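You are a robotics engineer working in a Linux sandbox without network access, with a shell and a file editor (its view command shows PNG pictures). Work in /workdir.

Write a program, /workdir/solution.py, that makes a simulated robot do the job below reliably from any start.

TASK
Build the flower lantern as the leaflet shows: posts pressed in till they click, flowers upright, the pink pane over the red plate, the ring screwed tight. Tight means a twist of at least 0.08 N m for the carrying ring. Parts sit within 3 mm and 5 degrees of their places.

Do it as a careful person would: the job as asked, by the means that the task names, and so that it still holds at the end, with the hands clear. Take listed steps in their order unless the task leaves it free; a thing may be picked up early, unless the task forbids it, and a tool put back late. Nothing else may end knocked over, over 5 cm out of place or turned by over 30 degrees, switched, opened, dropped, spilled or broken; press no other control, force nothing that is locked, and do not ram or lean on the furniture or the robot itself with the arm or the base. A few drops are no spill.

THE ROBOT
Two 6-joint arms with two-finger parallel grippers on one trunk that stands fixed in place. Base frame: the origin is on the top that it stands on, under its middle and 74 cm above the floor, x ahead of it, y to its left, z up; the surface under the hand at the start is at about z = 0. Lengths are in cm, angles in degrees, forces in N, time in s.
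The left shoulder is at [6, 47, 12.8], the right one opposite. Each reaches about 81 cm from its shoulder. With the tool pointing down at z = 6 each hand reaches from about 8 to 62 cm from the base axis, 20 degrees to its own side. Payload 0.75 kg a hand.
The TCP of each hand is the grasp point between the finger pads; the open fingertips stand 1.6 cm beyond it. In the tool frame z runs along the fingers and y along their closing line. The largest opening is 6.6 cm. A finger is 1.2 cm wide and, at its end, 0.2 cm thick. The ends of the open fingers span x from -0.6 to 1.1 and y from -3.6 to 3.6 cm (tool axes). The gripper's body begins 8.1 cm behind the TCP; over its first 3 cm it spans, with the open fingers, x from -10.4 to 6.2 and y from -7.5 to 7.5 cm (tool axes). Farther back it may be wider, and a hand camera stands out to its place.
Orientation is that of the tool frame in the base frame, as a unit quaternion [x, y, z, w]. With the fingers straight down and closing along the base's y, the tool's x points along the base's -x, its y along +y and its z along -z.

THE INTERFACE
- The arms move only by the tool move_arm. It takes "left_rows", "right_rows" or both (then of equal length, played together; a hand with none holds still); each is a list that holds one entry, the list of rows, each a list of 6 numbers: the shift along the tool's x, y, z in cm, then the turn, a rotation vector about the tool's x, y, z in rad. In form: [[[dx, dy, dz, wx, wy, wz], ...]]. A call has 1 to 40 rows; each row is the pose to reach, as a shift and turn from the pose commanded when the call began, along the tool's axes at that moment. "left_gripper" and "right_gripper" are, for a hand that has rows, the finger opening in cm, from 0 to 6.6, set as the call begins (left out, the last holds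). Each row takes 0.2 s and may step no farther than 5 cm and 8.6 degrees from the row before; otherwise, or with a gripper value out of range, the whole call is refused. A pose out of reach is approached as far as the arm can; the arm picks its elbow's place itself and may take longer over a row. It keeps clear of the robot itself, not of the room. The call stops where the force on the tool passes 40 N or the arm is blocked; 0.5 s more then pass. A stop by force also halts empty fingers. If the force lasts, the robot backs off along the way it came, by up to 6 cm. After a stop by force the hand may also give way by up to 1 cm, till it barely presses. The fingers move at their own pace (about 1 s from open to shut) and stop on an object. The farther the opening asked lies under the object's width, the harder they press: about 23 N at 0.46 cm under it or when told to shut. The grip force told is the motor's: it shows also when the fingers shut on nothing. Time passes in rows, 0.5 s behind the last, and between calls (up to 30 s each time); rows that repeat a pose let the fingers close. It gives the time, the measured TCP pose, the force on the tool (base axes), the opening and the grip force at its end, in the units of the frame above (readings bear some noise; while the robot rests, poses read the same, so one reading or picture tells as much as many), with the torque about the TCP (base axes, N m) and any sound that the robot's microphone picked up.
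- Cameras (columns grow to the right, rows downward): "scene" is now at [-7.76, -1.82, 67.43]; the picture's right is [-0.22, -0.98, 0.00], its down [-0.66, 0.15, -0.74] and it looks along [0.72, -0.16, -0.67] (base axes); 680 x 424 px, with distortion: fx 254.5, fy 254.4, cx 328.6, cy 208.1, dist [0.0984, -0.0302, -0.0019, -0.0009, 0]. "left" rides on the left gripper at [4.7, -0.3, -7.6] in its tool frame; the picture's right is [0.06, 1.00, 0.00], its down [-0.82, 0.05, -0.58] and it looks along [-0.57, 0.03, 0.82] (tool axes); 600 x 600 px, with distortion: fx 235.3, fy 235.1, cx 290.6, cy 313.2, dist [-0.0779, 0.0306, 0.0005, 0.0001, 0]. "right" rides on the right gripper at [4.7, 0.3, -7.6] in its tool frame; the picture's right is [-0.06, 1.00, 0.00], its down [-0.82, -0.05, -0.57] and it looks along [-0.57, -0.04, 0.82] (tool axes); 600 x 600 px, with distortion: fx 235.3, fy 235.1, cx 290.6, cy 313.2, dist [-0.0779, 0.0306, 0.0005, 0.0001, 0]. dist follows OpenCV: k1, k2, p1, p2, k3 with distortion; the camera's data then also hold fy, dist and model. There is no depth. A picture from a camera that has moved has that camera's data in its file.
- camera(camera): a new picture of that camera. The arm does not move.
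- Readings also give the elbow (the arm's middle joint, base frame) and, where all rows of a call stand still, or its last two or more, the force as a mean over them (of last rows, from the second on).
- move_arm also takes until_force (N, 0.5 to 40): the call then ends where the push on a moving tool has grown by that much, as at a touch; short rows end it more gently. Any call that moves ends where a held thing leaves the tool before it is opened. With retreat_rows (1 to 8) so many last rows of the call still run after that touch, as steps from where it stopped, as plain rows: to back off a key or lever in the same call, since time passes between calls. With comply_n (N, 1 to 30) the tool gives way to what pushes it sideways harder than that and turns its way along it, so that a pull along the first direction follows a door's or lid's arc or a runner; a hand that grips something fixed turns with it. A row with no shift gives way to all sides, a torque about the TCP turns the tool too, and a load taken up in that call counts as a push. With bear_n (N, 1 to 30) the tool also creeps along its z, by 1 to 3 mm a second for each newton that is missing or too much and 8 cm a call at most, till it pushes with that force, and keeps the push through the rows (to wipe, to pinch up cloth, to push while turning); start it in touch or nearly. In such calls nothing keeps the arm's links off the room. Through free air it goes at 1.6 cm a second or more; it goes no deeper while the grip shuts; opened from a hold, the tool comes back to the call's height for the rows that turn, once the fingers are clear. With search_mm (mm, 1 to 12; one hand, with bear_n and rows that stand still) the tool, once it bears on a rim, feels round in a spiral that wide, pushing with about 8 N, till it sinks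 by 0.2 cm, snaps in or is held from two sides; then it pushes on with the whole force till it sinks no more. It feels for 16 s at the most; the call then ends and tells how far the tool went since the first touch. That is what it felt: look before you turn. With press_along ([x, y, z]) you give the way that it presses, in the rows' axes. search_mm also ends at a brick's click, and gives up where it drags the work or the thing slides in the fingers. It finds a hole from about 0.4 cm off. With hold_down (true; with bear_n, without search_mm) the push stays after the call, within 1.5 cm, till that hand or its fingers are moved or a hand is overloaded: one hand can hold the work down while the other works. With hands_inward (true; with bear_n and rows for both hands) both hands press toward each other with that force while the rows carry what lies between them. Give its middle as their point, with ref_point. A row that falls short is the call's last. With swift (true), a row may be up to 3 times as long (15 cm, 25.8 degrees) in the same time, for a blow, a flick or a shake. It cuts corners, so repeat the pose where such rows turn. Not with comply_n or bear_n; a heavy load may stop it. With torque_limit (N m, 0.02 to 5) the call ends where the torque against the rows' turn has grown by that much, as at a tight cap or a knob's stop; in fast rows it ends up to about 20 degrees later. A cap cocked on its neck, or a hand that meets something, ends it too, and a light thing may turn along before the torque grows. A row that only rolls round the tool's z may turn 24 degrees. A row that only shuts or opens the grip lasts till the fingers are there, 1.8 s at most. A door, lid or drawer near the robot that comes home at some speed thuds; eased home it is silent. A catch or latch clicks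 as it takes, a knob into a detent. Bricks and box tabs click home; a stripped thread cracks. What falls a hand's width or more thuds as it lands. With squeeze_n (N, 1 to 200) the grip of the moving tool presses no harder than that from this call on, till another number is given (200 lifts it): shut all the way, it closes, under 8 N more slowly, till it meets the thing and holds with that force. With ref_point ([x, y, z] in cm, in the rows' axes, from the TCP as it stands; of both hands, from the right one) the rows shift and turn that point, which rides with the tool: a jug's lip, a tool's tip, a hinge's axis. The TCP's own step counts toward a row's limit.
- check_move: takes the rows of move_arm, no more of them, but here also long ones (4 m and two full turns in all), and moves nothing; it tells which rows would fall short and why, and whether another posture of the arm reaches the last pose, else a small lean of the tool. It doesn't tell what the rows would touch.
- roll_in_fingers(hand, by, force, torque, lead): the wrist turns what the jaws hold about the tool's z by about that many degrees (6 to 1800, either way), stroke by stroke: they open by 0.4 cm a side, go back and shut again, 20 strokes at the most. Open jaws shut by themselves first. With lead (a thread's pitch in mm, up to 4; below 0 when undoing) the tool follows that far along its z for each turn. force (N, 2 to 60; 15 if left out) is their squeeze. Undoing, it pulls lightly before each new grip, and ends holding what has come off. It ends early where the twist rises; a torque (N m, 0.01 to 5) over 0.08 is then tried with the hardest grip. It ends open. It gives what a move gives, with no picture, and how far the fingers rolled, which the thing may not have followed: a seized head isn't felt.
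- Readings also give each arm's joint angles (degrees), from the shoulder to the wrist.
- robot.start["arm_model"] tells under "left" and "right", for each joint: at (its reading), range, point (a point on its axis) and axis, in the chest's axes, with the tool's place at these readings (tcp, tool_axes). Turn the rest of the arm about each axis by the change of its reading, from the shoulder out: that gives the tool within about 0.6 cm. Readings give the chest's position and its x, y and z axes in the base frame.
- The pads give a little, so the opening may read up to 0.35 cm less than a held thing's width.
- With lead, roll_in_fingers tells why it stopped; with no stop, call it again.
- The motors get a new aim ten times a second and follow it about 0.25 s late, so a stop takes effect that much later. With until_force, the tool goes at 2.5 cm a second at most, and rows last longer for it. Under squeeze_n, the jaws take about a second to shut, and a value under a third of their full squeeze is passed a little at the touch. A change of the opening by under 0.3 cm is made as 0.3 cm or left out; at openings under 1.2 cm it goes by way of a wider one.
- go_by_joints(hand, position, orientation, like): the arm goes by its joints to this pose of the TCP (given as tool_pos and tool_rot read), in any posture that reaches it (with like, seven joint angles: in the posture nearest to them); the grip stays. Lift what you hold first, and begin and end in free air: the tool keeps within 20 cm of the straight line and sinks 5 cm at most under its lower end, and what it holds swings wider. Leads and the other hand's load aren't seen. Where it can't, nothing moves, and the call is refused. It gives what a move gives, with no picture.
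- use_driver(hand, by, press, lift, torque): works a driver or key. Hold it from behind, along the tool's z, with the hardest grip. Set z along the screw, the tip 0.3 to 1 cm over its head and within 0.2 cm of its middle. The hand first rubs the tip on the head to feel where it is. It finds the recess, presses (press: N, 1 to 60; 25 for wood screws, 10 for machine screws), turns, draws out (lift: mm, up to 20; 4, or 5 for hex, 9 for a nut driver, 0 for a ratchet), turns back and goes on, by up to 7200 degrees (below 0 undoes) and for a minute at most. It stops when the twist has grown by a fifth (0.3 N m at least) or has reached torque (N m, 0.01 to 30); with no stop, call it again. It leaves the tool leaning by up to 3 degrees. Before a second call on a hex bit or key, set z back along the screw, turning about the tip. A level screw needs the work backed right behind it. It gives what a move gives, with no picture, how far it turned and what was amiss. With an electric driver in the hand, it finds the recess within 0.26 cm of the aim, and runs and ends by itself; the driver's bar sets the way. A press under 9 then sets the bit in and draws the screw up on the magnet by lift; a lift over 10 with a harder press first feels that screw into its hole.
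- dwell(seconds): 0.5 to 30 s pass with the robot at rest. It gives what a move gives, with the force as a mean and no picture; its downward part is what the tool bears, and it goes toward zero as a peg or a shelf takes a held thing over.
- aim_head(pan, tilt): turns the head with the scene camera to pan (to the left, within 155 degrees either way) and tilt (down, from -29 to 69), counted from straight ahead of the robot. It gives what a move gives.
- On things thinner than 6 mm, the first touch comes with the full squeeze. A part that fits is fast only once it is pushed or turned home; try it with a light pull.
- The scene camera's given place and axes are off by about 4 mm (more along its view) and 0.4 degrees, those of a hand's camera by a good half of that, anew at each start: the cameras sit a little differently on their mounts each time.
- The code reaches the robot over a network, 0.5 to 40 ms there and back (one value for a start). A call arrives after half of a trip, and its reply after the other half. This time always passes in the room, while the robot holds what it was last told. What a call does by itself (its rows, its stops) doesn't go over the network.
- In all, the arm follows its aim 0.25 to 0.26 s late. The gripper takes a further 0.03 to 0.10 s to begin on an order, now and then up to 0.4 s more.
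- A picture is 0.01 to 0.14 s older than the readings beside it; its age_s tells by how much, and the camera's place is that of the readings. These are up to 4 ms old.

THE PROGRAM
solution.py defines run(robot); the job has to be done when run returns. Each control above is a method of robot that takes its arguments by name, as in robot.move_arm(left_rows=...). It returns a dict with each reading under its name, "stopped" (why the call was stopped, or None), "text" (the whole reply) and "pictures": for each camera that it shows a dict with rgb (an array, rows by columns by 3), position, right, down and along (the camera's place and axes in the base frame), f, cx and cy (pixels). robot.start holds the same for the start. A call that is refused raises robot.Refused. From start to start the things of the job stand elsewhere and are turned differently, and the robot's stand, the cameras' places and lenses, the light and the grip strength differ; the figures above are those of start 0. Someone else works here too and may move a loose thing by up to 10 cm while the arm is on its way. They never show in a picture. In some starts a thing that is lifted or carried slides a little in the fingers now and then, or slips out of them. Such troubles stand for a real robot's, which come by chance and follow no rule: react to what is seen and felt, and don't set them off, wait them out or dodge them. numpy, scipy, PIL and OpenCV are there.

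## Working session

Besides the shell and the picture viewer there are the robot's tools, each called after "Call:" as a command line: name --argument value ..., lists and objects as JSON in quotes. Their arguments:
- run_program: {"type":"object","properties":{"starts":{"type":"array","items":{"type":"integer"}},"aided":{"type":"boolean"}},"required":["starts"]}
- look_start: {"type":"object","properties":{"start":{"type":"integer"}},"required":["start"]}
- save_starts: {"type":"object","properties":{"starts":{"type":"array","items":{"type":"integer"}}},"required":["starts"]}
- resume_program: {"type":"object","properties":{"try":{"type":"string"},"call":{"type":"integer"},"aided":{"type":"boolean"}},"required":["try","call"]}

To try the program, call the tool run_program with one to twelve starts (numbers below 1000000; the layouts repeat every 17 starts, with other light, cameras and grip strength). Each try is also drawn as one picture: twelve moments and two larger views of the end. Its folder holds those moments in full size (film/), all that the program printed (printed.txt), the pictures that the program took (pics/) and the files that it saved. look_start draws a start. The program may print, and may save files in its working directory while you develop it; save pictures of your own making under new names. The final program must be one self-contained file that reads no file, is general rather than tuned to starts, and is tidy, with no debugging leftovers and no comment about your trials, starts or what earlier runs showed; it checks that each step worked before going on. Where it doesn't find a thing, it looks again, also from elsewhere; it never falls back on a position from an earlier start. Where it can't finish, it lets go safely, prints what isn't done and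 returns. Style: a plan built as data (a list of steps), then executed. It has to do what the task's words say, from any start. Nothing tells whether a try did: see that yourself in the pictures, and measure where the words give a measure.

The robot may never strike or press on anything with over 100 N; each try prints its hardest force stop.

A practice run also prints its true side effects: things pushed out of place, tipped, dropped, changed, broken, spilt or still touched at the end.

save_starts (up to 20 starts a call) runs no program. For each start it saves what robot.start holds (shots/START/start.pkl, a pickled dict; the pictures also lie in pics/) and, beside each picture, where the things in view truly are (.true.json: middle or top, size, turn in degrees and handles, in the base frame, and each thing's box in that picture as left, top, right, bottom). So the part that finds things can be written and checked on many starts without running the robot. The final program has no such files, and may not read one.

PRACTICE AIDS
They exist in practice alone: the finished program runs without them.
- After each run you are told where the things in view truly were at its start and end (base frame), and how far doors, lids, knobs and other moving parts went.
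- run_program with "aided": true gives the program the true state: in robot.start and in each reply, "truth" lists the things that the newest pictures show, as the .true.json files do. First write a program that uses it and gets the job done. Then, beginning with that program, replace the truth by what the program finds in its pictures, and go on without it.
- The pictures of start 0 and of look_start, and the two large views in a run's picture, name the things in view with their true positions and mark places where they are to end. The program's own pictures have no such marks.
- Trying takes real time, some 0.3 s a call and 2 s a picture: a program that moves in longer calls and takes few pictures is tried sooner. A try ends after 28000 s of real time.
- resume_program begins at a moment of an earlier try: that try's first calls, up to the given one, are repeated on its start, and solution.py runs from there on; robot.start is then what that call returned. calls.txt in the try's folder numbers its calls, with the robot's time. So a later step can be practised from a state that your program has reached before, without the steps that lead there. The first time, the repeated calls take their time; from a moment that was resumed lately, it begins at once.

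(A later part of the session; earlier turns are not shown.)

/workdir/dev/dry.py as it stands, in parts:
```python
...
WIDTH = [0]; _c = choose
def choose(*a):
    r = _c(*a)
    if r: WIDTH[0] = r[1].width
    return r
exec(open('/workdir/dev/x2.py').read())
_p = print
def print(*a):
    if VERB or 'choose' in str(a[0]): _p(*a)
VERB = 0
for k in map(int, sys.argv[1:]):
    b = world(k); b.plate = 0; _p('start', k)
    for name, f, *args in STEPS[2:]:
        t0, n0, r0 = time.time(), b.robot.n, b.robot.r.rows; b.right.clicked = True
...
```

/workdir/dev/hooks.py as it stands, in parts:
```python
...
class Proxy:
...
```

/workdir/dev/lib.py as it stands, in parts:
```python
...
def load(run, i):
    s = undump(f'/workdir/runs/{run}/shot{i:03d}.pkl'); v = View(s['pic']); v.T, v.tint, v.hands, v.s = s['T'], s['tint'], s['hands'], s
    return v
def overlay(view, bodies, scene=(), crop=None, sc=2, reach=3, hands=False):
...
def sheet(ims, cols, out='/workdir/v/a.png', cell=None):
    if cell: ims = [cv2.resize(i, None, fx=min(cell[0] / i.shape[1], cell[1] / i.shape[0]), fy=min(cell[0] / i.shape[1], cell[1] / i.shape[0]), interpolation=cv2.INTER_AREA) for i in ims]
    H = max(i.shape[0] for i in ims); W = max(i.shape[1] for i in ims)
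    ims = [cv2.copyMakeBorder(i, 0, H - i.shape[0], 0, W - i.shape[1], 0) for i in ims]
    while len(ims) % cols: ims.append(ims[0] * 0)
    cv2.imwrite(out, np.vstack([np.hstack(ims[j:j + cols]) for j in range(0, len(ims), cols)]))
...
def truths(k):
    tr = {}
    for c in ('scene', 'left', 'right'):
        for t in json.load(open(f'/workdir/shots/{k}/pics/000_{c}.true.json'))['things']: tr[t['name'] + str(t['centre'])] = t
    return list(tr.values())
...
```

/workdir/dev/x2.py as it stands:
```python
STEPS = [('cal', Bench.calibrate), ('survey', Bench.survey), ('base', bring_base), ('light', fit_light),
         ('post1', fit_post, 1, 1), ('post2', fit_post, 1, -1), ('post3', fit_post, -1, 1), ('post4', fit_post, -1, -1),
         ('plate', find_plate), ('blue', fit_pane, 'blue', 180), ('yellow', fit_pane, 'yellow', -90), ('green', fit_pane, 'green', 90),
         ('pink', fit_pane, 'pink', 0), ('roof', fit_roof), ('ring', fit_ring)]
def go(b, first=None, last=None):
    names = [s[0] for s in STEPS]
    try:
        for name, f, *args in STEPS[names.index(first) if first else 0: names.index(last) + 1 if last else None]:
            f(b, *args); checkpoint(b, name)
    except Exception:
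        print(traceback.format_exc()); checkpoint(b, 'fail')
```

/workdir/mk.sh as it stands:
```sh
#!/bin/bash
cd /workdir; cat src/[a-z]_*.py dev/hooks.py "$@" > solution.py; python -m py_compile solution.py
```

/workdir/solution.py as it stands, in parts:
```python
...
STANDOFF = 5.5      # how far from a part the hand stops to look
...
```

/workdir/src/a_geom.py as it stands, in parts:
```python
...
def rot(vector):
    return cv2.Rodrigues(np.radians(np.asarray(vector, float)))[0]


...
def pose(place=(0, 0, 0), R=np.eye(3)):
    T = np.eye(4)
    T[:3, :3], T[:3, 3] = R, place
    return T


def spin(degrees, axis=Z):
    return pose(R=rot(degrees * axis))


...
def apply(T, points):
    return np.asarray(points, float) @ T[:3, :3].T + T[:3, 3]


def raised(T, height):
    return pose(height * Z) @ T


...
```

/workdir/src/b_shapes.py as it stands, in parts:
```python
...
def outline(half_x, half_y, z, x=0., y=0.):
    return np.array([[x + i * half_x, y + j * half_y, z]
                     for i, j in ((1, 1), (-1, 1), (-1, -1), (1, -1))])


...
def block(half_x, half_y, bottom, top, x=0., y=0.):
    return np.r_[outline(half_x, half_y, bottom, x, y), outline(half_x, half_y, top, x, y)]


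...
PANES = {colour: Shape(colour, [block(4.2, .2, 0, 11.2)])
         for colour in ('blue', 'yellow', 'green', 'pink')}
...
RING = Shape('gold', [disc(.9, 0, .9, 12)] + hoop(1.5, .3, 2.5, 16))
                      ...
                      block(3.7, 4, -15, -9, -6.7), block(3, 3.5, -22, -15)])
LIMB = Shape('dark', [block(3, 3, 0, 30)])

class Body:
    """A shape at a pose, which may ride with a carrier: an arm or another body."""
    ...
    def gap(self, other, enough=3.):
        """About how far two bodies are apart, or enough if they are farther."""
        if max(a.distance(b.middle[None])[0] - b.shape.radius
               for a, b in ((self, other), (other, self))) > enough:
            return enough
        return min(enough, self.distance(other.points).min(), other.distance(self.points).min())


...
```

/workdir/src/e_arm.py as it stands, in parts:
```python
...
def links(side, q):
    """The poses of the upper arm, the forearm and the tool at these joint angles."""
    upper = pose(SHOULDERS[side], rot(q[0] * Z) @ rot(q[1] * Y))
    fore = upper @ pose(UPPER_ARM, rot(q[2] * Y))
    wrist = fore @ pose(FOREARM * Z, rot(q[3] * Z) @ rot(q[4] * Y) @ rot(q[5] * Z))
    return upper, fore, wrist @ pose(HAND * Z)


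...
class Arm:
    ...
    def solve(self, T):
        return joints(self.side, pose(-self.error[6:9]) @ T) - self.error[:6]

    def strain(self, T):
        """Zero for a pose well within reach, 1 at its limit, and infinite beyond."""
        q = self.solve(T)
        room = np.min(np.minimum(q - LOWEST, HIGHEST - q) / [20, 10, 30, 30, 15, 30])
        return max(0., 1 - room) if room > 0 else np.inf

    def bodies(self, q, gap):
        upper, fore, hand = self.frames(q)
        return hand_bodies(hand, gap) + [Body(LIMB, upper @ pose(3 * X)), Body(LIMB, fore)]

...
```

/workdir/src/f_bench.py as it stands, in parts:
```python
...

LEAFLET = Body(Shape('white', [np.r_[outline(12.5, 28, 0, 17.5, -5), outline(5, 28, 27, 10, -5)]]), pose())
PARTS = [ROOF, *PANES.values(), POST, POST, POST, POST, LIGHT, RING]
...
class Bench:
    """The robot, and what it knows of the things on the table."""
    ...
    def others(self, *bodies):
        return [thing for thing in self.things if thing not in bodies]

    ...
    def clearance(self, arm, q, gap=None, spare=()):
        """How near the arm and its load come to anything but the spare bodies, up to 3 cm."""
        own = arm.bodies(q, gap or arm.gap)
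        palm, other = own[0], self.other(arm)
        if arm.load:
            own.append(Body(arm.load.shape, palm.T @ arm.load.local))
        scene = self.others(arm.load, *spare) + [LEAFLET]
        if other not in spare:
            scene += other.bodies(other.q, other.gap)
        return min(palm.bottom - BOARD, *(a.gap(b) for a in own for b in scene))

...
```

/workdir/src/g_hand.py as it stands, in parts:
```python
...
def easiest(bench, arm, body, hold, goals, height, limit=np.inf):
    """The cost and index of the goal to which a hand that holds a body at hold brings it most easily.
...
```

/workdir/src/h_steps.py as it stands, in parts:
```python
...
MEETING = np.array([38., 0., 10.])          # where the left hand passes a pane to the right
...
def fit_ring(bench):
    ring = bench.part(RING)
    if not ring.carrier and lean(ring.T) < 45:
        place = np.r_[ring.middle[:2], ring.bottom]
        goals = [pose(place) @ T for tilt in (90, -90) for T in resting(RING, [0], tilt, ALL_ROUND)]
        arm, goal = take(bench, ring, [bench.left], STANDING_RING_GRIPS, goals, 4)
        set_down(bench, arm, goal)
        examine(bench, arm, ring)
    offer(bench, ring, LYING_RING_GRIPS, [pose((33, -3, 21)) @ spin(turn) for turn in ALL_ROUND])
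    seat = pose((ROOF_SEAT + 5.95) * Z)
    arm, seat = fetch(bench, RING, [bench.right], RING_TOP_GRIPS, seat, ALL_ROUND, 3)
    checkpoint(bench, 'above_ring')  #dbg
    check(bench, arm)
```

```bash
cd /workdir; sed -i 's/        if arm.load:\n            own.append/XX/' src/f_bench.py; python - <<'EOF'
s = open('src/f_bench.py').read()
s = s.replace("""        if arm.load:
            own.append(""", """        if arm.load and arm.load not in spare:
            own.append(""")
open('src/f_bench.py','w').write(s)
s = open('dev/dry.py').read()
s = s.replace("""    if r: WIDTH[0] = r[1].width
""", """    if r: WIDTH[0] = r[1].width
    if DETAIL and a[1].shape in DETAIL and a[2] == [a[0].right]:
        b, body = a[:2]
        for g in ([r[1]] if r else a[3]):
            T = body.T @ g.T; q = b.right.solve(T)
            _p('   strain', b.right.strain(T), b.right.strain(T @ pose(-STANDOFF * Z)), q, 'left', b.left.q)
            _p('   ', np.array([[x.gap(y) for y in b.left.bodies(b.left.q, b.left.gap)[:3]] for x in b.right.bodies(q, g.opening)[:3]]).ravel())
            for goal in a[4][:2]:
                q = b.right.solve(goal @ g.T); _p('   goal', b.right.strain(goal @ g.T), [round(float(min(x.gap(y) for y in b.others(body, b.base))), 2) for x in b.right.bodies(q, 3)])
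""").replace("VERB = 0", "VERB = 0; DETAIL = [RING, PANES['blue'], PANES['yellow']] if os.environ.get('D') else []")
open('dev/dry.py','w').write(s)
EOF
D=1 python dev/dry.py 3 2>&1 | uniq | cut -c1-230 | tail -42
```

```text
    [2.86 3.   3.   3.   1.3  1.3  3.   1.3  1.35]
   goal inf [3.0, 1.82, 1.31, 3.0, 3.0]
   goal 0.0 [3.0, 1.24, 1.34, 3.0, 3.0]
blue calls 26 rows 188 cpu 2.6
  choose left cost 0.56 tilt 70 heading -86
  choose left cost 0.06 tilt 70 heading -86
  choose right cost 3.27 tilt 25 heading 90
   strain 0.12151986209145638 0.3014593341811159 [ 50.18  29.82  54.35  16.15  76.65 -40.9 ] left [-37.33  15.95 103.08 -88.27  48.38 111.55]
    [2.86 3.   3.   3.   1.3  1.3  3.   1.3  1.35]
   goal 0.2999901983298021 [3.0, 1.29, 1.24, 3.0, 3.0]
   goal 0.0 [3.0, 1.29, 1.26, 3.0, 3.0]
  choose right cost 2.77 tilt 25 heading 90
   strain 0.12151986209145638 0.3014593341811159 [ 50.18  29.82  54.35  16.15  76.65 -40.9 ] left [-37.33  15.95 103.08 -88.27  48.38 111.55]
    [2.86 3.   3.   3.   1.3  1.3  3.   1.3  1.35]
   goal 0.2999901983298021 [3.0, 1.29, 1.24, 3.0, 3.0]
   goal 0.0 [3.0, 1.29, 1.26, 3.0, 3.0]
yellow calls 26 rows 174 cpu 1.8
  choose left cost 0.70 tilt 70 heading -86
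  choose left cost 0.20 tilt 70 heading -86
  choose right cost 3.62 tilt 25 heading 90
  choose right cost 3.12 tilt 25 heading 90
green calls 26 rows 165 cpu 1.6
  choose left cost 0.56 tilt 70 heading -86
  choose left cost 0.06 tilt 70 heading -86
  choose right cost 3.49 tilt 25 heading 90
  choose right cost 2.99 tilt 25 heading 90
pink calls 26 rows 179 cpu 1.8
  choose right cost 0.62 tilt 25 heading 7
  choose right cost 0.12 tilt 25 heading 7
roof calls 14 rows 66 cpu 1.0
  choose left cost 0.84 tilt 6 heading 16
  choose left cost 0.35 tilt 6 heading 15
   strain inf inf [ 58.47  41.73  23.21  -0.   115.06 103.47] left [-39.96  45.77  59.24 -93.55  96.15 104.6 ]
    [3.   3.   3.   3.   0.51 0.53 3.   0.75 0.77]
   goal 0.3249521258985243 [3.0, 1.15, 1.15, 3.0, 3.0]
   goal 0.3249521258985243 [3.0, 1.16, 1.16, 3.0, 3.0]
   strain inf inf [ 58.47  41.73  23.21   0.   115.06 -76.53] left [-39.96  45.77  59.24 -93.55  96.15 104.6 ]
    [3.   3.   3.   3.   0.75 0.77 3.   0.51 0.53]
   goal 0.3249521258985243 [3.0, 1.15, 1.15, 3.0, 3.0]
   goal 0.4727181512770452 [3.0, 1.16, 1.16, 3.0, 3.0]
  TROUBLE there is no way to take hold of the part [<FrameSummary file /workdir/src/h_steps.py, line 185 in fit_ring>, <FrameSummary file /workdir/src/h_steps.py, line 31 in fetch>, <FrameSummary file /workdir/src/g_hand.py, line 
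ring calls 9 rows 79 cpu 1.5
```

```bash
cd /workdir; python - <<'EOF'
s = open('src/h_steps.py').read()
s = s.replace("[pose((33, -3, 21)) @ spin(turn) for turn in ALL_ROUND]", "[raised(pose(MEETING), 6) @ spin(25, X) @ spin(half - 20) for half in HALVES]")
open('src/h_steps.py','w').write(s)
s = open('dev/dry.py').read()
s = s.replace("""            for goal in a[4][:2]:""", """            _p('   ', [round(float(min(x.gap(y) for y in b.others(body))), 2) for x in b.right.bodies(q, g.opening)], [round(float(x.gap(LEAFLET)), 2) for x in b.right.bodies(q, g.opening)], [easiest(b, b.right, body, g.T, [goal], a[5])[0] for goal in a[4][:2]])
            for goal in a[4][:0]:""")
open('dev/dry.py','w').write(s)
EOF
D=1 python dev/dry.py 3 2>&1 | uniq | cut -c1-230 | tail -42 | grep -v "choose left"
```

```text
    [2.86 3.   3.   3.   1.3  1.3  3.   1.3  1.35]
    [3.0, 3.0, 3.0, 3.0, 3.0] [3.0, 3.0, 3.0, 0.34, 3.0] [inf, np.float64(2.1229129651401726)]
  choose right cost 4.55 tilt 25 heading 90
   strain 0.12151986209144872 0.30145933418110904 [ 50.18  29.82  54.35  16.15  76.65 -40.9 ] left [-37.33  15.95 103.08 -88.27  48.38 111.55]
    [2.86 3.   3.   3.   1.3  1.3  3.   1.3  1.35]
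    [3.0, 3.0, 3.0, 3.0, 3.0] [3.0, 3.0, 3.0, 0.34, 3.0] [inf, np.float64(2.1229129651401726)]
blue calls 26 rows 188 cpu 2.0
  choose right cost 3.27 tilt 25 heading 90
   strain 0.12151986209145638 0.3014593341811159 [ 50.18  29.82  54.35  16.15  76.65 -40.9 ] left [-37.33  15.95 103.08 -88.27  48.38 111.55]
    [2.86 3.   3.   3.   1.3  1.3  3.   1.3  1.35]
    [3.0, 3.0, 3.0, 3.0, 3.0] [3.0, 3.0, 3.0, 0.34, 3.0] [inf, np.float64(0.3447289396993015)]
  choose right cost 2.77 tilt 25 heading 90
   strain 0.12151986209145638 0.3014593341811159 [ 50.18  29.82  54.35  16.15  76.65 -40.9 ] left [-37.33  15.95 103.08 -88.27  48.38 111.55]
    [2.86 3.   3.   3.   1.3  1.3  3.   1.3  1.35]
    [3.0, 3.0, 3.0, 3.0, 3.0] [3.0, 3.0, 3.0, 0.34, 3.0] [inf, np.float64(0.3447289396993015)]
yellow calls 26 rows 174 cpu 2.3
  choose right cost 3.62 tilt 25 heading 90
  choose right cost 3.12 tilt 25 heading 90
green calls 26 rows 165 cpu 2.5
  choose right cost 3.49 tilt 25 heading 90
  choose right cost 2.99 tilt 25 heading 90
pink calls 26 rows 179 cpu 2.3
  choose right cost 0.62 tilt 25 heading 7
  choose right cost 0.12 tilt 25 heading 7
roof calls 14 rows 66 cpu 1.1
  choose right cost 4.69 tilt 25 heading 162
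   strain 0.0 0.0 [  49.39   27.47   62.33   16.86   71.48 -113.35] left [-36.8   31.48  78.57 -77.1   69.48  96.37]
    [3.   3.   3.   3.   0.75 0.77 3.   0.51 0.53]
    [2.53, 1.83, 3.0, 3.0, 3.0] [3.0, 3.0, 3.0, 0.96, 3.0] [np.float64(2.528058841939153), np.float64(2.5416415367676466)]
  choose right cost 4.19 tilt 25 heading 162
   strain 0.0 0.0 [  49.39   27.47   62.33   16.86   71.48 -113.35] left [-36.8   31.48  78.57 -77.1   69.48  96.37]
    [3.   3.   3.   3.   0.75 0.77 3.   0.51 0.53]
    [2.53, 1.83, 3.0, 3.0, 3.0] [3.0, 3.0, 3.0, 0.96, 3.0] [np.float64(2.528058841939153), np.float64(2.5416415367676466)]
ring calls 19 rows 146 cpu 4.6
```

```bash
cd /workdir; cat > dev/t.py <<'EOF'
exec(open('/workdir/dev/lib.py').read())
v = load('020_start0', 13); a = v.s['arms']['right']
up, fo, h = links('right', a['q'])
v.hands = [Body(LIMB, up), Body(LIMB, fo), LEAFLET]
im = overlay(v, [], hands=True, crop=(200, 100, 720, 464), sc=2)
sheet([im], 1); print(a['q'])
for k in range(17):
    t = [t for t in truths(k) if 'leaf' in t['name']][0]; T = pose(t['centre'], rot((t['yaw'] - 90) * Z)); print(k, apply(T, (-4.2, -21, 13.2)), apply(T, (-4.2, 21, 13.2)), apply(T, (9.65, -21, -13.2)), apply(T, (9.65, 21, -13.2)))
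EOF
python dev/t.py
```

```text
[ 11.02   1.11  83.93   1.44  94.54 -23.66]
0 [ 13.3 -29.7  26.5] [13.3 12.3 26.5] [ 27.15 -29.7    0.1 ] [27.15 12.3   0.1 ]
1 [ 14.43 -26.12  26.5 ] [15.17 15.87 26.5 ] [ 28.28 -26.37   0.1 ] [29.02 15.63  0.1 ]
2 [ 14.84 -29.93  26.5 ] [13.37 12.04 26.5 ] [ 28.68 -29.45   0.1 ] [27.21 12.52  0.1 ]
3 [ 17.42 -29.12  26.5 ] [13.03 12.65 26.5 ] [ 31.19 -27.68   0.1 ] [26.8  14.09  0.1 ]
4 [ 11.7 -20.8  26.5] [11.7 21.2 26.5] [ 25.55 -20.8    0.1 ] [25.55 21.2   0.1 ]
5 [ 13.6 -23.9  26.5] [13.6 18.1 26.5] [ 27.45 -23.9    0.1 ] [27.45 18.1   0.1 ]
6 [ 12.  -29.   26.5] [12.  13.  26.5] [ 25.85 -29.     0.1 ] [25.85 13.    0.1 ]
7 [ 12.29 -22.85  26.5 ] [15.95 18.99 26.5 ] [ 26.08 -24.06   0.1 ] [29.74 17.78  0.1 ]
8 [ 11.11 -26.15  26.5 ] [13.3  15.79 26.5 ] [ 24.94 -26.88   0.1 ] [27.14 15.07  0.1 ]
9 [ 12.97 -29.17  26.5 ] [12.23 12.82 26.5 ] [ 26.82 -28.93   0.1 ] [26.08 13.07  0.1 ]
10 [ 12.65 -25.86  26.5 ] [15.58 16.04 26.5 ] [ 26.46 -26.82   0.1 ] [29.39 15.08  0.1 ]
11 [ 13.9  -28.09  26.5 ] [11.71 13.85 26.5 ] [ 27.74 -27.37   0.1 ] [25.54 14.58  0.1 ]
12 [ 12.33 -29.72  26.5 ] [13.07 12.27 26.5 ] [ 26.18 -29.97   0.1 ] [26.92 12.03  0.1 ]
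13 [ 14.15 -31.06  26.5 ] [17.08 10.84 26.5 ] [ 27.96 -32.02   0.1 ] [30.89  9.88  0.1 ]
14 [ 15.9  -20.99  26.5 ] [13.71 20.95 26.5 ] [ 29.74 -20.27   0.1 ] [27.54 21.68  0.1 ]
15 [ 13.17 -22.24  26.5 ] [14.64 19.73 26.5 ] [ 27.01 -22.72   0.1 ] [28.48 19.25  0.1 ]
16 [ 11.91 -21.45  26.5 ] [14.1  20.49 26.5 ] [ 25.74 -22.18   0.1 ] [27.94 19.77  0.1 ]
```

View /workdir/v/a.png

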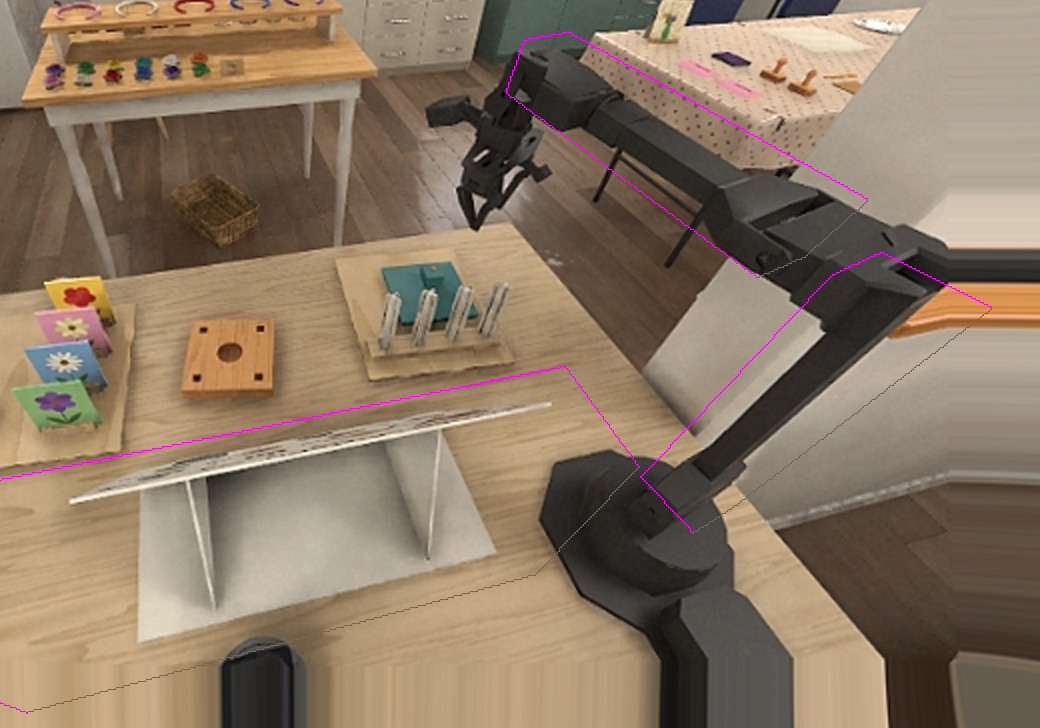

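```bash
cd /workdir; python - <<'EOF'
def sub(f, a, b):
    s = open(f).read(); assert a in s, (f, a); open(f, 'w').write(s.replace(a, b))
sub('src/e_arm.py', "Body(LIMB, upper @ pose(3 * X))", "Body(LIMB, upper)")
sub('src/b_shapes.py', "block(3, 3, 0, 30)", "block(2.5, 3, -3, 30)")
sub('src/f_bench.py', "outline(12.5, 28, 0, 17.5, -5), outline(5, 28, 27, 10, -5)", "outline(12.5, 27, 0, 18, -4.5), outline(6, 27, 27, 11.5, -4.5)")
EOF
python dev/dry.py 3 2>&1 | uniq | cut -c1-230 | grep -A1 "choose right" | grep -v "^--" | awk 'NR%3!=1'; cat > dev/r0.py <<'EOF'
def run(robot):
    go(Bench(Proxy(robot)))
EOF
./mk.sh dev/x2.py dev/r0.py
```

```text
  choose right cost 0.11 tilt 20 heading 134
base calls 11 rows 60 cpu 1.0
  choose right cost 0.33 tilt 25 heading 2
post1 calls 36 rows 101 cpu 1.7
  choose right cost 0.05 tilt 15 heading 92
post2 calls 35 rows 90 cpu 1.1
  choose right cost 0.12 tilt 15 heading 92
post3 calls 35 rows 92 cpu 1.2
  choose right cost 0.11 tilt 15 heading 92
post4 calls 35 rows 97 cpu 1.2
  choose right cost 1.52 tilt 25 heading 90
blue calls 26 rows 191 cpu 2.3
  choose right cost 0.90 tilt 25 heading 90
yellow calls 26 rows 175 cpu 2.2
  choose right cost 1.67 tilt 25 heading 90
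green calls 26 rows 164 cpu 2.4
  choose right cost 1.12 tilt 25 heading 90
pink calls 26 rows 183 cpu 2.4
  choose right cost 0.12 tilt 25 heading 7
roof calls 14 rows 66 cpu 1.2
  choose right cost 2.84 tilt 25 heading -18
ring calls 19 rows 143 cpu 4.3
```

Call:
run_program --starts '[0,3,7,9,12,16]' --aided true

```text
start 0: the program ran to its end; ended at 459 s after 318 calls; force stops 0; side effects: ln blue is still touched; picture: runs/021_start0/film.png
truly, at the start (base frame, cm): lantern base middle [42.7, -1.8, 1.2], turned 169.0 degrees; blue flower pane middle [41.5, 21.2, 6.5], turned 86.0 degrees; yellow flower pane middle [54.3, 20.4, 6.5], turned 86.0 degrees; green flower pane middle [35.1, 21.6, 6.5], turned 86.0 degrees; pink flower pane middle [47.9, 20.8, 6.5], turned 86.0 degrees; lantern roof middle [49.1, -38.2, 4.3], turned 85.0 degrees; grooved corner post middle [37.5, -43.0, 7.5], turned 86.0 degrees; grooved corner post middle [37.9, -37.4, 7.5], turned 86.0 degrees; grooved corner post middle [38.4, -31.9, 7.5], turned 86.0 degrees; grooved corner post middle [38.8, -26.3, 7.5], turned 86.0 degrees; carrying ring middle [39.6, 33.3, 3.1], turned 86.0 degrees; post rack board middle [47.1, -35.3, 1.2], turned 86.0 degrees; flower lantern leaflet middle [17.5, -8.7, 13.3], turned 90.0 degrees; pane rack board middle [45.2, 26.0, 1.4], turned 86.0 degrees
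truly, at the end (base frame, cm): lantern base middle [40.9, -11.2, 1.3], turned -179.0 degrees; flameless votive light middle [40.7, -11.4, 3.6], turned 103.0 degrees; blue flower pane middle [40.7, -15.9, 19.0], turned 1.0 degrees; yellow flower pane middle [54.2, 20.4, 6.5], turned 86.0 degrees; green flower pane middle [35.1, 21.6, 6.5], turned 86.0 degrees; pink flower pane middle [47.8, 20.8, 6.5], turned 86.0 degrees; lantern roof middle [49.1, -38.2, 4.3], turned 85.0 degrees; grooved corner post middle [36.1, -16.1, 7.6], turned 91.0 degrees; grooved corner post middle [36.0, -6.7, 7.6], turned 91.0 degrees; grooved corner post middle [45.5, -16.0, 7.8], turned 90.0 degrees; grooved corner post middle [45.4, -6.5, 7.9], turned 90.0 degrees; carrying ring middle [39.6, 33.3, 3.1], turned 86.0 degrees; flower lantern leaflet middle [17.5, -8.7, 13.3], turned 90.0 degrees; pane rack board middle [45.1, 26.0, 1.4], turned 86.0 degrees; post rack board middle [47.1, -35.3, 1.2], turned 86.0 degrees

start 3: the program ran to its end; ended at 454 s after 303 calls; force stops 0; side effects: ln blue is still touched; picture: runs/021_start3/film.png
truly, at the start (base frame, cm): lantern base middle [46.5, -8.8, 1.2], turned -46.0 degrees; flameless votive light middle [51.0, 6.2, 2.5], turned 46.0 degrees; blue flower pane middle [44.8, 20.2, 6.5], turned 94.0 degrees; yellow flower pane middle [57.5, 21.1, 6.5], turned 94.0 degrees; green flower pane middle [38.4, 19.8, 6.5], turned 94.0 degrees; pink flower pane middle [51.1, 20.7, 6.5], turned 94.0 degrees; lantern roof middle [50.8, -36.6, 4.3], turned -173.0 degrees; grooved corner post middle [40.0, -42.8, 7.5], turned 92.0 degrees; grooved corner post middle [39.8, -37.2, 7.5], turned 92.0 degrees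; grooved corner post middle [39.6, -31.6, 7.5], turned 92.0 degrees; grooved corner post middle [39.4, -26.0, 7.5], turned 92.0 degrees; carrying ring middle [41.0, 33.3, 1.6], turned 106.0 degrees; flower lantern leaflet middle [19.4, -7.8, 13.3], turned 96.0 degrees; post rack board middle [48.7, -34.1, 1.2], turned 92.0 degrees
truly, at the end (base frame, cm): lantern base middle [41.1, -11.8, 1.2], turned -90.0 degrees; flameless votive light middle [41.1, -11.7, 3.5], turned -57.0 degrees; blue flower pane middle [45.6, -12.3, 18.9], turned 91.0 degrees; yellow flower pane middle [57.5, 21.1, 6.5], turned 94.0 degrees; green flower pane middle [38.4, 19.8, 6.5], turned 94.0 degrees; pink flower pane middle [51.1, 20.7, 6.5], turned 94.0 degrees; lantern roof middle [50.8, -36.6, 4.3], turned -173.0 degrees; grooved corner post middle [36.5, -16.5, 7.6], turned 91.0 degrees; grooved corner post middle [36.4, -7.1, 7.6], turned 91.0 degrees; grooved corner post middle [45.9, -16.4, 7.6], turned 91.0 degrees; grooved corner post middle [45.9, -7.0, 7.7], turned 90.0 degrees; carrying ring middle [41.0, 33.3, 1.6], turned 106.0 degrees; pane rack board middle [47.8, 25.5, 1.4], turned 94.0 degrees; flower lantern leaflet middle [19.4, -7.8, 13.3], turned 96.0 degrees; post rack board middle [48.7, -34.1, 1.2], turned 92.0 degrees

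start 7: the program ran to its end; ended at 187 s after 72 calls; force stops 0; side effects: ln light is still touched; picture: runs/021_start7/film.png
truly, at the start (base frame, cm): lantern base middle [49.9, -3.7, 1.2], turned -155.0 degrees; flameless votive light middle [46.8, 45.3, 2.5], turned 129.0 degrees; blue flower pane middle [43.1, 19.0, 6.5], turned 90.0 degrees; yellow flower pane middle [55.9, 19.0, 6.5], turned 90.0 degrees; green flower pane middle [36.7, 19.0, 6.5], turned 90.0 degrees; pink flower pane middle [49.5, 19.0, 6.5], turned 90.0 degrees; lantern roof middle [52.5, -29.8, 4.3], turned -180.0 degrees; grooved corner post middle [37.3, -40.9, 7.5], turned 87.0 degrees; grooved corner post middle [37.6, -35.3, 7.5], turned 87.0 degrees; grooved corner post middle [38.0, -29.7, 7.5], turned 87.0 degrees; grooved corner post middle [38.3, -24.1, 7.5], turned 87.0 degrees; carrying ring middle [51.0, 31.5, 1.5], turned -114.0 degrees; flower lantern leaflet middle [18.3, -2.3, 13.3], turned 85.0 degrees; post rack board middle [46.8, -33.0, 1.2], turned 87.0 degrees
truly, at the end (base frame, cm): lantern base middle [39.9, -10.6, 1.2], turned -90.0 degrees; flameless votive light middle [39.2, -10.6, 7.4], turned 94.0 degrees; blue flower pane middle [43.1, 19.0, 6.5], turned 90.0 degrees; yellow flower pane middle [55.9, 19.0, 6.5], turned 90.0 degrees; green flower pane middle [36.7, 19.0, 6.5], turned 90.0 degrees; pink flower pane middle [49.5, 19.0, 6.5], turned 90.0 degrees; lantern roof middle [52.5, -29.8, 4.3], turned -180.0 degrees; grooved corner post middle [37.3, -40.9, 7.5], turned 87.0 degrees; grooved corner post middle [37.6, -35.3, 7.5], turned 87.0 degrees; grooved corner post middle [38.0, -29.7, 7.5], turned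 87.0 degrees; grooved corner post middle [38.3, -24.1, 7.5], turned 87.0 degrees; carrying ring middle [51.0, 31.5, 1.5], turned -114.0 degrees; flower lantern leaflet middle [18.3, -2.3, 13.3], turned 85.0 degrees; post rack board middle [46.8, -33.0, 1.2], turned 87.0 degrees; pane rack board middle [46.5, 24.0, 1.4], turned 90.0 degrees

start 9: the program ran to its end; ended at 166 s after 66 calls; force stops 0; side effects: none; picture: runs/021_start9/film.png
truly, at the start (base frame, cm): lantern base middle [49.6, -4.9, 1.2], turned 61.0 degrees; flameless votive light middle [31.5, 1.4, 2.5], turned 178.0 degrees; blue flower pane middle [43.1, 19.0, 6.5], turned 90.0 degrees; yellow flower pane middle [55.9, 19.0, 6.5], turned 90.0 degrees; green flower pane middle [36.7, 19.0, 6.5], turned 90.0 degrees; pink flower pane middle [49.5, 19.0, 6.5], turned 90.0 degrees; lantern roof middle [50.0, -39.0, 4.3], turned 25.0 degrees; grooved corner post middle [37.3, -42.0, 7.5], turned 92.0 degrees; grooved corner post middle [37.2, -36.4, 7.5], turned 92.0 degrees; grooved corner post middle [37.0, -30.8, 7.5], turned 92.0 degrees; grooved corner post middle [36.9, -25.2, 7.5], turned 92.0 degrees; carrying ring middle [48.3, 33.2, 1.5], turned -23.0 degrees; post rack board middle [46.1, -33.3, 1.2], turned 92.0 degrees; flower lantern leaflet middle [16.8, -8.1, 13.3], turned 91.0 degrees; pane rack board middle [46.5, 24.0, 1.4], turned 90.0 degrees
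truly, at the end (base frame, cm): lantern base middle [40.5, -11.6, 1.2], turned 90.0 degrees; flameless votive light middle [31.5, 1.4, 2.5], turned 178.0 degrees; blue flower pane middle [43.1, 19.0, 6.5], turned 90.0 degrees; yellow flower pane middle [55.9, 19.0, 6.5], turned 90.0 degrees; green flower pane middle [36.7, 19.0, 6.5], turned 90.0 degrees; pink flower pane middle [49.5, 19.0, 6.5], turned 90.0 degrees; lantern roof middle [50.0, -39.0, 4.3], turned 25.0 degrees; grooved corner post middle [37.3, -42.0, 7.5], turned 92.0 degrees; grooved corner post middle [37.2, -36.4, 7.5], turned 92.0 degrees; grooved corner post middle [37.0, -30.8, 7.5], turned 92.0 degrees; grooved corner post middle [36.9, -25.2, 7.5], turned 92.0 degrees; carrying ring middle [48.3, 33.2, 1.5], turned -23.0 degrees; flower lantern leaflet middle [16.8, -8.1, 13.3], turned 91.0 degrees; pane rack board middle [46.5, 24.0, 1.4], turned 90.0 degrees; post rack board middle [46.1, -33.3, 1.2], turned 92.0 degrees

start 12: the program ran to its end; ended at 484 s after 333 calls; force stops 0; side effects: ln blue is still touched; picture: runs/021_start12/film.png
truly, at the start (base frame, cm): lantern base middle [48.9, -9.8, 1.2], turned -115.0 degrees; flameless votive light middle [33.7, 40.5, 2.5], turned -109.0 degrees; blue flower pane middle [43.8, 18.7, 6.5], turned 94.0 degrees; yellow flower pane middle [56.5, 19.7, 6.5], turned 94.0 degrees; green flower pane middle [37.4, 18.3, 6.5], turned 94.0 degrees; pink flower pane middle [50.2, 19.2, 6.5], turned 94.0 degrees; lantern roof middle [51.5, -37.5, 4.3], turned 108.0 degrees; grooved corner post middle [36.5, -42.2, 7.5], turned 83.0 degrees; grooved corner post middle [37.2, -36.7, 7.5], turned 83.0 degrees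; grooved corner post middle [37.9, -31.1, 7.5], turned 83.0 degrees; grooved corner post middle [38.6, -25.6, 7.5], turned 83.0 degrees; carrying ring middle [47.9, 31.0, 1.5], turned 94.0 degrees; flower lantern leaflet middle [16.9, -8.8, 13.3], turned 89.0 degrees; pane rack board middle [46.8, 24.0, 1.4], turned 94.0 degrees; post rack board middle [46.5, -35.1, 1.2], turned 83.0 degrees
truly, at the end (base frame, cm): lantern base middle [40.5, -11.1, 1.2], turned -90.0 degrees; flameless votive light middle [40.7, -11.2, 3.5], turned -122.0 degrees; blue flower pane middle [45.3, -11.9, 19.3], turned 91.0 degrees; yellow flower pane middle [56.5, 19.7, 6.5], turned 94.0 degrees; green flower pane middle [37.4, 18.3, 6.5], turned 94.0 degrees; pink flower pane middle [50.2, 19.2, 6.5], turned 94.0 degrees; lantern roof middle [51.5, -37.5, 4.3], turned 108.0 degrees; grooved corner post middle [35.9, -15.8, 7.6], turned 91.0 degrees; grooved corner post middle [35.9, -6.4, 7.6], turned 91.0 degrees; grooved corner post middle [45.3, -15.7, 7.6], turned 90.0 degrees; grooved corner post middle [45.3, -6.4, 7.7], turned 90.0 degrees; carrying ring middle [47.9, 31.0, 1.5], turned 94.0 degrees; pane rack board middle [46.8, 24.0, 1.4], turned 94.0 degrees; flower lantern leaflet middle [16.9, -8.8, 13.3], turned 89.0 degrees; post rack board middle [46.5, -35.1, 1.2], turned 83.0 degrees

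start 16: the program ran to its end; ended at 469 s after 339 calls; force stops 0; side effects: ln blue is still touched; picture: runs/021_start16/film.png
truly, at the start (base frame, cm): lantern base middle [43.2, -3.8, 1.2], turned -45.0 degrees; flameless votive light middle [61.7, -7.2, 2.5], turned -110.0 degrees; blue flower pane middle [44.3, 19.4, 6.5], turned 89.0 degrees; yellow flower pane middle [57.1, 19.3, 6.5], turned 89.0 degrees; green flower pane middle [37.9, 19.5, 6.5], turned 89.0 degrees; pink flower pane middle [50.7, 19.4, 6.5], turned 89.0 degrees; lantern roof middle [52.2, -34.1, 4.3], turned 86.0 degrees; grooved corner post middle [37.6, -41.4, 7.5], turned 86.0 degrees; grooved corner post middle [38.1, -35.8, 7.5], turned 86.0 degrees; grooved corner post middle [38.5, -30.2, 7.5], turned 86.0 degrees; grooved corner post middle [38.9, -24.6, 7.5], turned 86.0 degrees; carrying ring middle [44.5, 31.7, 1.5], turned 146.0 degrees; flower lantern leaflet middle [17.2, -0.7, 13.3], turned 87.0 degrees; post rack board middle [47.2, -33.7, 1.2], turned 86.0 degrees; pane rack board middle [47.8, 24.4, 1.4], turned 89.0 degrees
truly, at the end (base frame, cm): lantern base middle [40.4, -10.9, 1.2], turned -90.0 degrees; flameless votive light middle [40.6, -11.0, 3.5], turned -32.0 degrees; blue flower pane middle [44.9, -11.8, 18.7], turned 90.0 degrees; yellow flower pane middle [57.1, 19.3, 6.5], turned 89.0 degrees; green flower pane middle [37.9, 19.5, 6.5], turned 89.0 degrees; pink flower pane middle [50.7, 19.4, 6.5], turned 89.0 degrees; lantern roof middle [52.2, -34.1, 4.3], turned 86.0 degrees; grooved corner post middle [35.8, -15.6, 7.6], turned 90.0 degrees; grooved corner post middle [35.8, -6.2, 7.6], turned 91.0 degrees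; grooved corner post middle [45.3, -16.0, 7.6], turned 90.0 degrees; grooved corner post middle [45.2, -6.2, 7.7], turned 90.0 degrees; carrying ring middle [44.5, 31.7, 1.5], turned 146.0 degrees; pane rack board middle [47.8, 24.4, 1.4], turned 89.0 degrees; post rack board middle [47.2, -33.7, 1.2], turned 86.0 degrees; flower lantern leaflet middle [17.2, -0.7, 13.3], turned 87.0 degrees
```

```bash
cd /workdir; grep -h "^==" runs/021_start3/log.txt; sed -n '/== light/,/== post2/p' runs/021_start3/log.txt | cut -c1-200; sed -n '/== post4/,$p' runs/021_start3/log.txt | cut -c1-200
```

```text
== cal call 30 clock 77 real 136 cpu 23
== survey call 43 clock 96 real 290 cpu 77
== base call 56 clock 147 real 355 cpu 80
== light call 86 clock 193 real 442 cpu 90
== post1 call 139 clock 251 real 548 cpu 95
== post2 call 182 clock 298 real 643 cpu 100
== post3 call 223 clock 345 real 729 cpu 105
== post4 call 267 clock 393 real 816 cpu 109
== plate call 271 clock 401 real 828 cpu 112
== above_blue call 294 clock 444 real 912 cpu 115
== fail call 303 clock 454 real 942 cpu 118
== light call 86 clock 193 real 442 cpu 90
  choose right cost 0.80 tilt 25 heading 0
  examine 27 trust 0.93 white [ 39.03 -25.75   1.24] yaw 1.3 lean 0.6 | true c [39.4, -26.0, 7.5] yaw 92.0 tilt 0 foot [1.1, 13.8] dxy [-0.4   0.18]
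  choose right cost 0.40 tilt 25 heading 1
  at grasp [-0.07 -0.08 -0.08  0.12  0.17  0.34]
  gap 1.7 30.8 [-0.06 -0.08 -0.12  0.03  0.16  0.2 ]
  measure 28 0.97 [ 0.15 -0.03  0.03  0.96  0.37 -0.41]
  check [0.99] base [ 0.05  0.01  0.15 -0.27 -0.44 -0.16]
  measure 29 0.96 [-0.   -0.    0.   -0.01 -0.04 -0.02]
  check [0.99] base [ 0.03 -0.02 -0.05  0.03 -0.33  0.12]
    aim [ 0.02  0.68 -0.24] [ 0.12 -0.75  0.22]
    aim [ 0.09  0.95 -0.07] [ 0.08 -0.69  0.06]
    aim [0.02 0.83 0.2 ] [ 0.12 -0.78 -0.09]
    aim [0.07 0.65 0.35] [ 0.08 -0.76  0.24]
    aim [0.04 0.58 0.27] [ 0.14 -0.65  0.17]
    aim [ 0.    0.64 -0.06] [ 0.07 -0.7   0.31]
    aim [-0.08  0.92 -0.2 ] [ 0.08 -0.56 -0.21]
    aim [-0.11  0.96  0.01] [-0.19 -0.56 -0.13]
    aim [-0.11  1.    0.03] [-0.28 -0.6   0.04]
    aim [-0.06  0.94  0.13] [-0.35 -0.64  0.11]
  aimed [0.29 0.29 1.06] [ 0.77 -0.66 -0.09]
  dip [ 0.11 -0.01 -0.48] [-4.9, -6.5, 0.6] [-0.29  0.84  0.1   0.35  0.06 -0.57]
    press [-0.02 -0.03 -0.03  0.22 -0.03  0.04] [11.2, 16.1, 2.6] [-0.1  -0.56  0.58 -0.06 -0.33  0.08]
    press [ 0.01 -0.02 -0.03  0.45 -0.36  0.06] [3.6, 4.8, 0.3] [-0.09 -0.07  0.32  0.03 -0.04  0.01]
    press [ 0.01  0.02 -0.05  0.32 -0.5   0.15] [8.8, 12.8, 7.0] [-0.17  0.28  0.26  0.25  0.06 -0.  ]
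    press [ 0.02  0.01 -0.05  0.47 -0.61 -0.06] [-3.7, -4.6, 0.5] [-0.21  0.73  0.03  0.5   0.33 -0.32]
    press [ 0.02  0.01 -0.05  0.47 -0.61 -0.06] [-6.2, -8.7, 1.9] [-0.26  1.16 -0.16  0.72  0.54 -0.55]
    press [ 0.05  0.01 -0.05  0.27 -0.25 -0.19] [-6.6, -12.6, 1.5] [-0.23  1.24  0.35  0.66  0.07 -0.51]
  clicked False
  confirm 30 0.99 [-0.01 -0.01  0.21  0.2  -0.22  0.09] white [45.21 -6.69  1.5 ] yaw -0.2 lean 0.7 | true c [45.9, -7.0, 7.7] yaw 90.0 tilt 0 foot [1.3, 14.0] dxy [-0.69  0.23]
    press [ 0.05  0.05 -0.    0.25 -0.26 -0.02] [14.7, 16.3, 10.9] [-0.11 -0.36  0.76 -0.32 -0.21 -0.11]
    press [ 0.01 -0.   -0.01  0.44 -0.44  0.2 ] [12.1, 13.3, 10.2] [-0.09  0.17  0.44 -0.35  0.11  0.11]
    press [ 0.07 -0.18 -0.03  0.19 -0.68  0.05] [-1.1, -1.3, 4.8] [-0.04  0.81 -0.13  0.    0.45  0.19]
    press [-0.01 -0.12 -0.03  0.15 -0.31 -0.06] [-6.4, -6.9, 5.4] [-0.02  1.09  0.05  0.02  0.13  0.14]
    press [ 0.05 -0.06 -0.03  0.24 -0.53 -0.02] [-4.4, -5.1, 8.6] [-0.02  1.43  0.07  0.2   0.22  0.14]
    press [ 0.08 -0.02 -0.04  0.4  -0.58 -0.02] [-9.3, -10.7, 9.0] [-0.    1.79  0.03  0.29  0.42  0.15]
  clicked False
== post1 call 139 clock 251 real 548 cpu 95
  choose right cost 0.54 tilt 14 heading 90
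  examine 31 trust 0.94 white [ 39.17 -31.32   1.22] yaw 1.4 lean 0.4 | true c [39.6, -31.6, 7.5] yaw 92.0 tilt 0 foot [1.1, 13.8] dxy [-0.41  0.32]
  choose right cost 0.13 tilt 15 heading 91
  at grasp [-0.02  0.01  0.09  0.34 -0.24 -0.03]
  gap 1.73 31.1 [ 0.01  0.03  0.25  0.45 -0.7   0.33]
  measure 32 0.97 [ 0.16  0.05  0.05 -0.24 -0.14 -0.54]
  check [0.97 0.98] base [ 0.07  0.    0.14 -0.12 -0.21 -0.3 ]
  measure 33 0.98 [ 0.   -0.01 -0.   -0.04 -0.02  0.09]
  check [0.96 0.97] base [ 0.02  0.01 -0.02  0.11 -0.06 -0.04]
    aim [-0.04  0.53 -0.13] [-0.12  0.8  -0.3 ]
    aim [-0.05  0.61 -0.34] [-0.1   0.68 -0.31]
    aim [-0.04  0.62 -0.33] [-0.15  0.67 -0.56]
    aim [ 0.03  0.6  -0.08] [-0.01  0.7  -0.64]
    aim [ 0.03  0.6  -0.03] [-0.01  0.64 -0.53]
  aimed [0.1  0.03 0.57] [ 0.03 -0.08  0.05]
  dip [ 0.2   0.1  -0.07] [-5.0, -3.4, 3.9] [-0.01  1.07 -0.22 -0.15 -0.12  0.06]
  dip [ 0.04  0.03 -1.04] [-4.6, -2.9, 1.2] [-0.05  0.75 -0.15 -0.13 -0.09  0.03]
    press [-0.02 -0.02 -0.01  0.08 -0.08 -0.02] [13.3, 9.3, 3.5] [ 0.01 -0.58  0.64  0.06 -0.49 -0.03]
    press [-0.03 -0.02 -0.02  0.25 -0.21 -0.21] [11.9, 7.9, 5.6] [ 0.03 -0.18  0.63  0.02 -0.56 -0.24]
    press [-0.03 -0.02 -0.03  0.49 -0.44 -0.27] [0.0, 0.6, 4.2] [ 0.07  0.4   0.29 -0.13 -0.23 -0.29]
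    press [-0.04 -0.03 -0.04  0.42 -0.57  0.04] [1.2, 1.1, 6.6] [ 0.08  0.94  0.06 -0.15 -0.06 -0.12]
    press [-0.03 -0.03 -0.06  0.42 -0.57  0.04] [-9.3, -6.0, 6.7] [ 0.1   1.45 -0.15 -0.2   0.12 -0.01]
    press [ 0.04  0.02 -0.06  0.41 -0.23 -0.06] [-9.5, -7.5, 8.2] [ 0.18  1.63  0.19 -0.39 -0.19 -0.03]
  clicked False
  confirm 34 0.90 [ 0.01  0.11 -0.13  0.31 -0.03 -0.24] white [ 45.24 -16.02   1.23] yaw -0.8 lean 0.7 | true c [45.9, -16.4, 7.7] yaw 90.0 tilt 0 foot [1.3, 14.0] dxy [-0.67  0.29]
    press [ 0.09  0.06 -0.02  0.3  -0.51  0.11] [9.3, 6.7, 12.5] [-0.18  1.04  1.    0.32 -0.11  0.  ]
    press [ 0.07  0.04 -0.03  0.3  -0.51  0.11] [3.9, 3.6, 13.3] [-0.19  1.3   1.2   0.37 -0.16  0.07]
    press [ 0.02  0.12 -0.04  0.55 -0.16  0.  ] [2.1, 1.9, 15.2] [-0.14  1.44  1.6   0.01 -0.41  0.12]
   [180] {'heard': 'snap'}
    press [-0.06  0.04 -0.13  0.48 -0.31 -0.03] [2.7, 1.5, 17.9] [-0.16  1.88  1.36 -0.07 -0.21  0.08]
  clicked True
== post2 call 182 clock 298 real 643 cpu 100
== post4 call 267 clock 393 real 816 cpu 109
  plate 43 0 0.0
  plate 44 270 1.0
== plate call 271 clock 401 real 828 cpu 112
  choose left cost 0.56 tilt 70 heading -88
  examine 45 trust 0.92 blue [44.72 19.3   0.89] yaw 94.4 lean 0.9 | true c [44.8, 20.2, 6.5] yaw 94.0 tilt 2 foot [0.9, 12.1] dxy [-0.1  -0.98]
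  choose left cost 0.41 tilt 69 heading -87
  at grasp [ 0.12  0.08  0.02  0.09 -0.33  0.2 ]
  gap 0.25 30.6 [ 0.11  0.04 -0.06  0.03 -0.06  0.31]
  measure 46 0.97 [ 0.05  0.4  -0.11  0.02 -0.1  -0.24]
  choose right cost 2.03 tilt 25 heading 90
  measure 47 0.76 [ 0.09  0.28 -0.13 -0.2  -0.73  0.53]
  examine 47 trust 0.76 blue [38.07  0.26  9.6 ] yaw 90.2 lean 0.6 | true c [38.6, 0.5, 15.7] yaw 91.0 tilt 2 foot [10.0, 21.4] dxy [-0.59 -0.24]
  choose right cost 2.01 tilt 25 heading 90
  at grasp [ 0.08 -0.01 -0.09  0.08 -0.02 -0.09]
  gap 0.25 30.7 [-0.13  0.1  -0.12 -0.01 -0.01  0.24]
== above_blue call 294 clock 444 real 912 cpu 115
  measure 48 0.91 [ 0.04  1.59  0.3   0.55 -0.11  0.37]
  check [0.99 0.99 0.98 0.99 0.96] base [-0.3   0.21  0.27 -0.01  0.14 -0.1 ]
  measure 49 0.90 [-0.   -0.04  0.01 -0.09  0.01 -0.  ]
  check [0.97 0.97 0.96 0.94 0.92] base [ 0.04 -0.07 -0.02 -0.04  0.09  0.02]
    aim [-0.03  0.52  0.03] [ 0.12  0.8  -0.3 ]
  aimed [-0.02  0.03  0.54] [0.19 0.   0.01]
  dip [ 0.13  0.12 -0.42] [-3.2, -1.8, 1.2] [ 0.14  0.83 -0.25 -0.22  0.33  0.34]
  in [ 0.01  0.9   1.6   2.17 -1.48  0.66] [-8.1, -4.6, 7.9] [-0.12  1.99  0.16 -1.22  0.73  0.75]
  measure 50 0.90 [ 0.04 -1.3   0.05 -8.62 -0.24 -0.21]
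  check [0.97 0.98 0.97 0.92 0.91] base [ 0.01  0.03 -0.01  0.07 -0.04 -0.09]
  in [-0.06 -0.53  1.67 -6.61 -1.69  0.74] blue [ 44.96 -11.94  13.25] yaw 90.4 lean 7.4 | true c [45.6, -12.3, 18.9] yaw 91.0 tilt 8 foot [12.8, 25.1] dxy [-0.77  1.07]
Traceback (most recent call last):
  File "solution.py", line 1441, in go
    f(b, *args); checkpoint(b, name)
    ~^^^^^^^^^^
  File "solution.py", line 1346, in fit_pane
    require(norm(offset(pane.T, base.T @ cocked(0, .05, 2.5)) / [.6, .6, .8, 4, 4, 4]) < 1, 'the pane is stuck')
    ~~~~~~~^^^^^^^^^^^^^^^^^^^^^^^^^^^^^^^^^^^^^^^^^^^^^^^^^^^^^^^^^^^^^^^^^^^^^^^^^^^^^^^^^^^^^^^^^^^^^^^^^^^^^
  File "solution.py", line 611, in require
    raise Trouble(otherwise)
<run_path>.Trouble: the pane is stuck

== fail call 303 clock 454 real 942 cpu 118
```

```bash
cd /workdir; for k in 7 9; do sed -n '/== base/,$p' runs/021_start$k/log.txt | grep -v "^    \|^  File" | cut -c1-200; done
```

```text
== base call 61 clock 151 real 383 cpu 74
  choose left cost 1.14 tilt 44 heading -47
  examine 23 trust 0.89 white [46.73 45.51 -0.15] yaw 33.7 lean 1.4 | true c [46.8, 45.3, 2.5] yaw 129.0 tilt 0 foot [0.0, 5.0] dxy [-0.06  0.15]
  choose left cost 0.75 tilt 44 heading -57
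  at grasp [ 0.02  0.04 -0.07  0.16 -0.    0.41]
  gap 3.65 32.9 [ 0.12  0.11 -0.02  0.37  0.38  0.58]
  measure 24 0.91 [ 0.21  0.07  0.17 -0.69 -0.34 -0.1 ]
  check [0.38] base [ 0.15 -0.08  0.05 -0.32 -0.42  0.08]
Traceback (most recent call last):
<run_path>.Trouble: the lantern is not where it was

== fail call 72 clock 187 real 453 cpu 89
== base call 62 clock 145 real 375 cpu 71
  choose left cost 3.40 tilt 44 heading -152
  examine 23 trust 0.54 white [28.24 -0.84  0.99] yaw -8.4 lean 3.1 | true c [31.5, 1.4, 2.5] yaw 178.0 tilt 0 foot [0.0, 5.0] dxy [-3.37 -2.32]
Traceback (most recent call last):
<run_path>.Trouble: there is no way to take hold of the part

== fail call 66 clock 166 real 421 cpu 89
```

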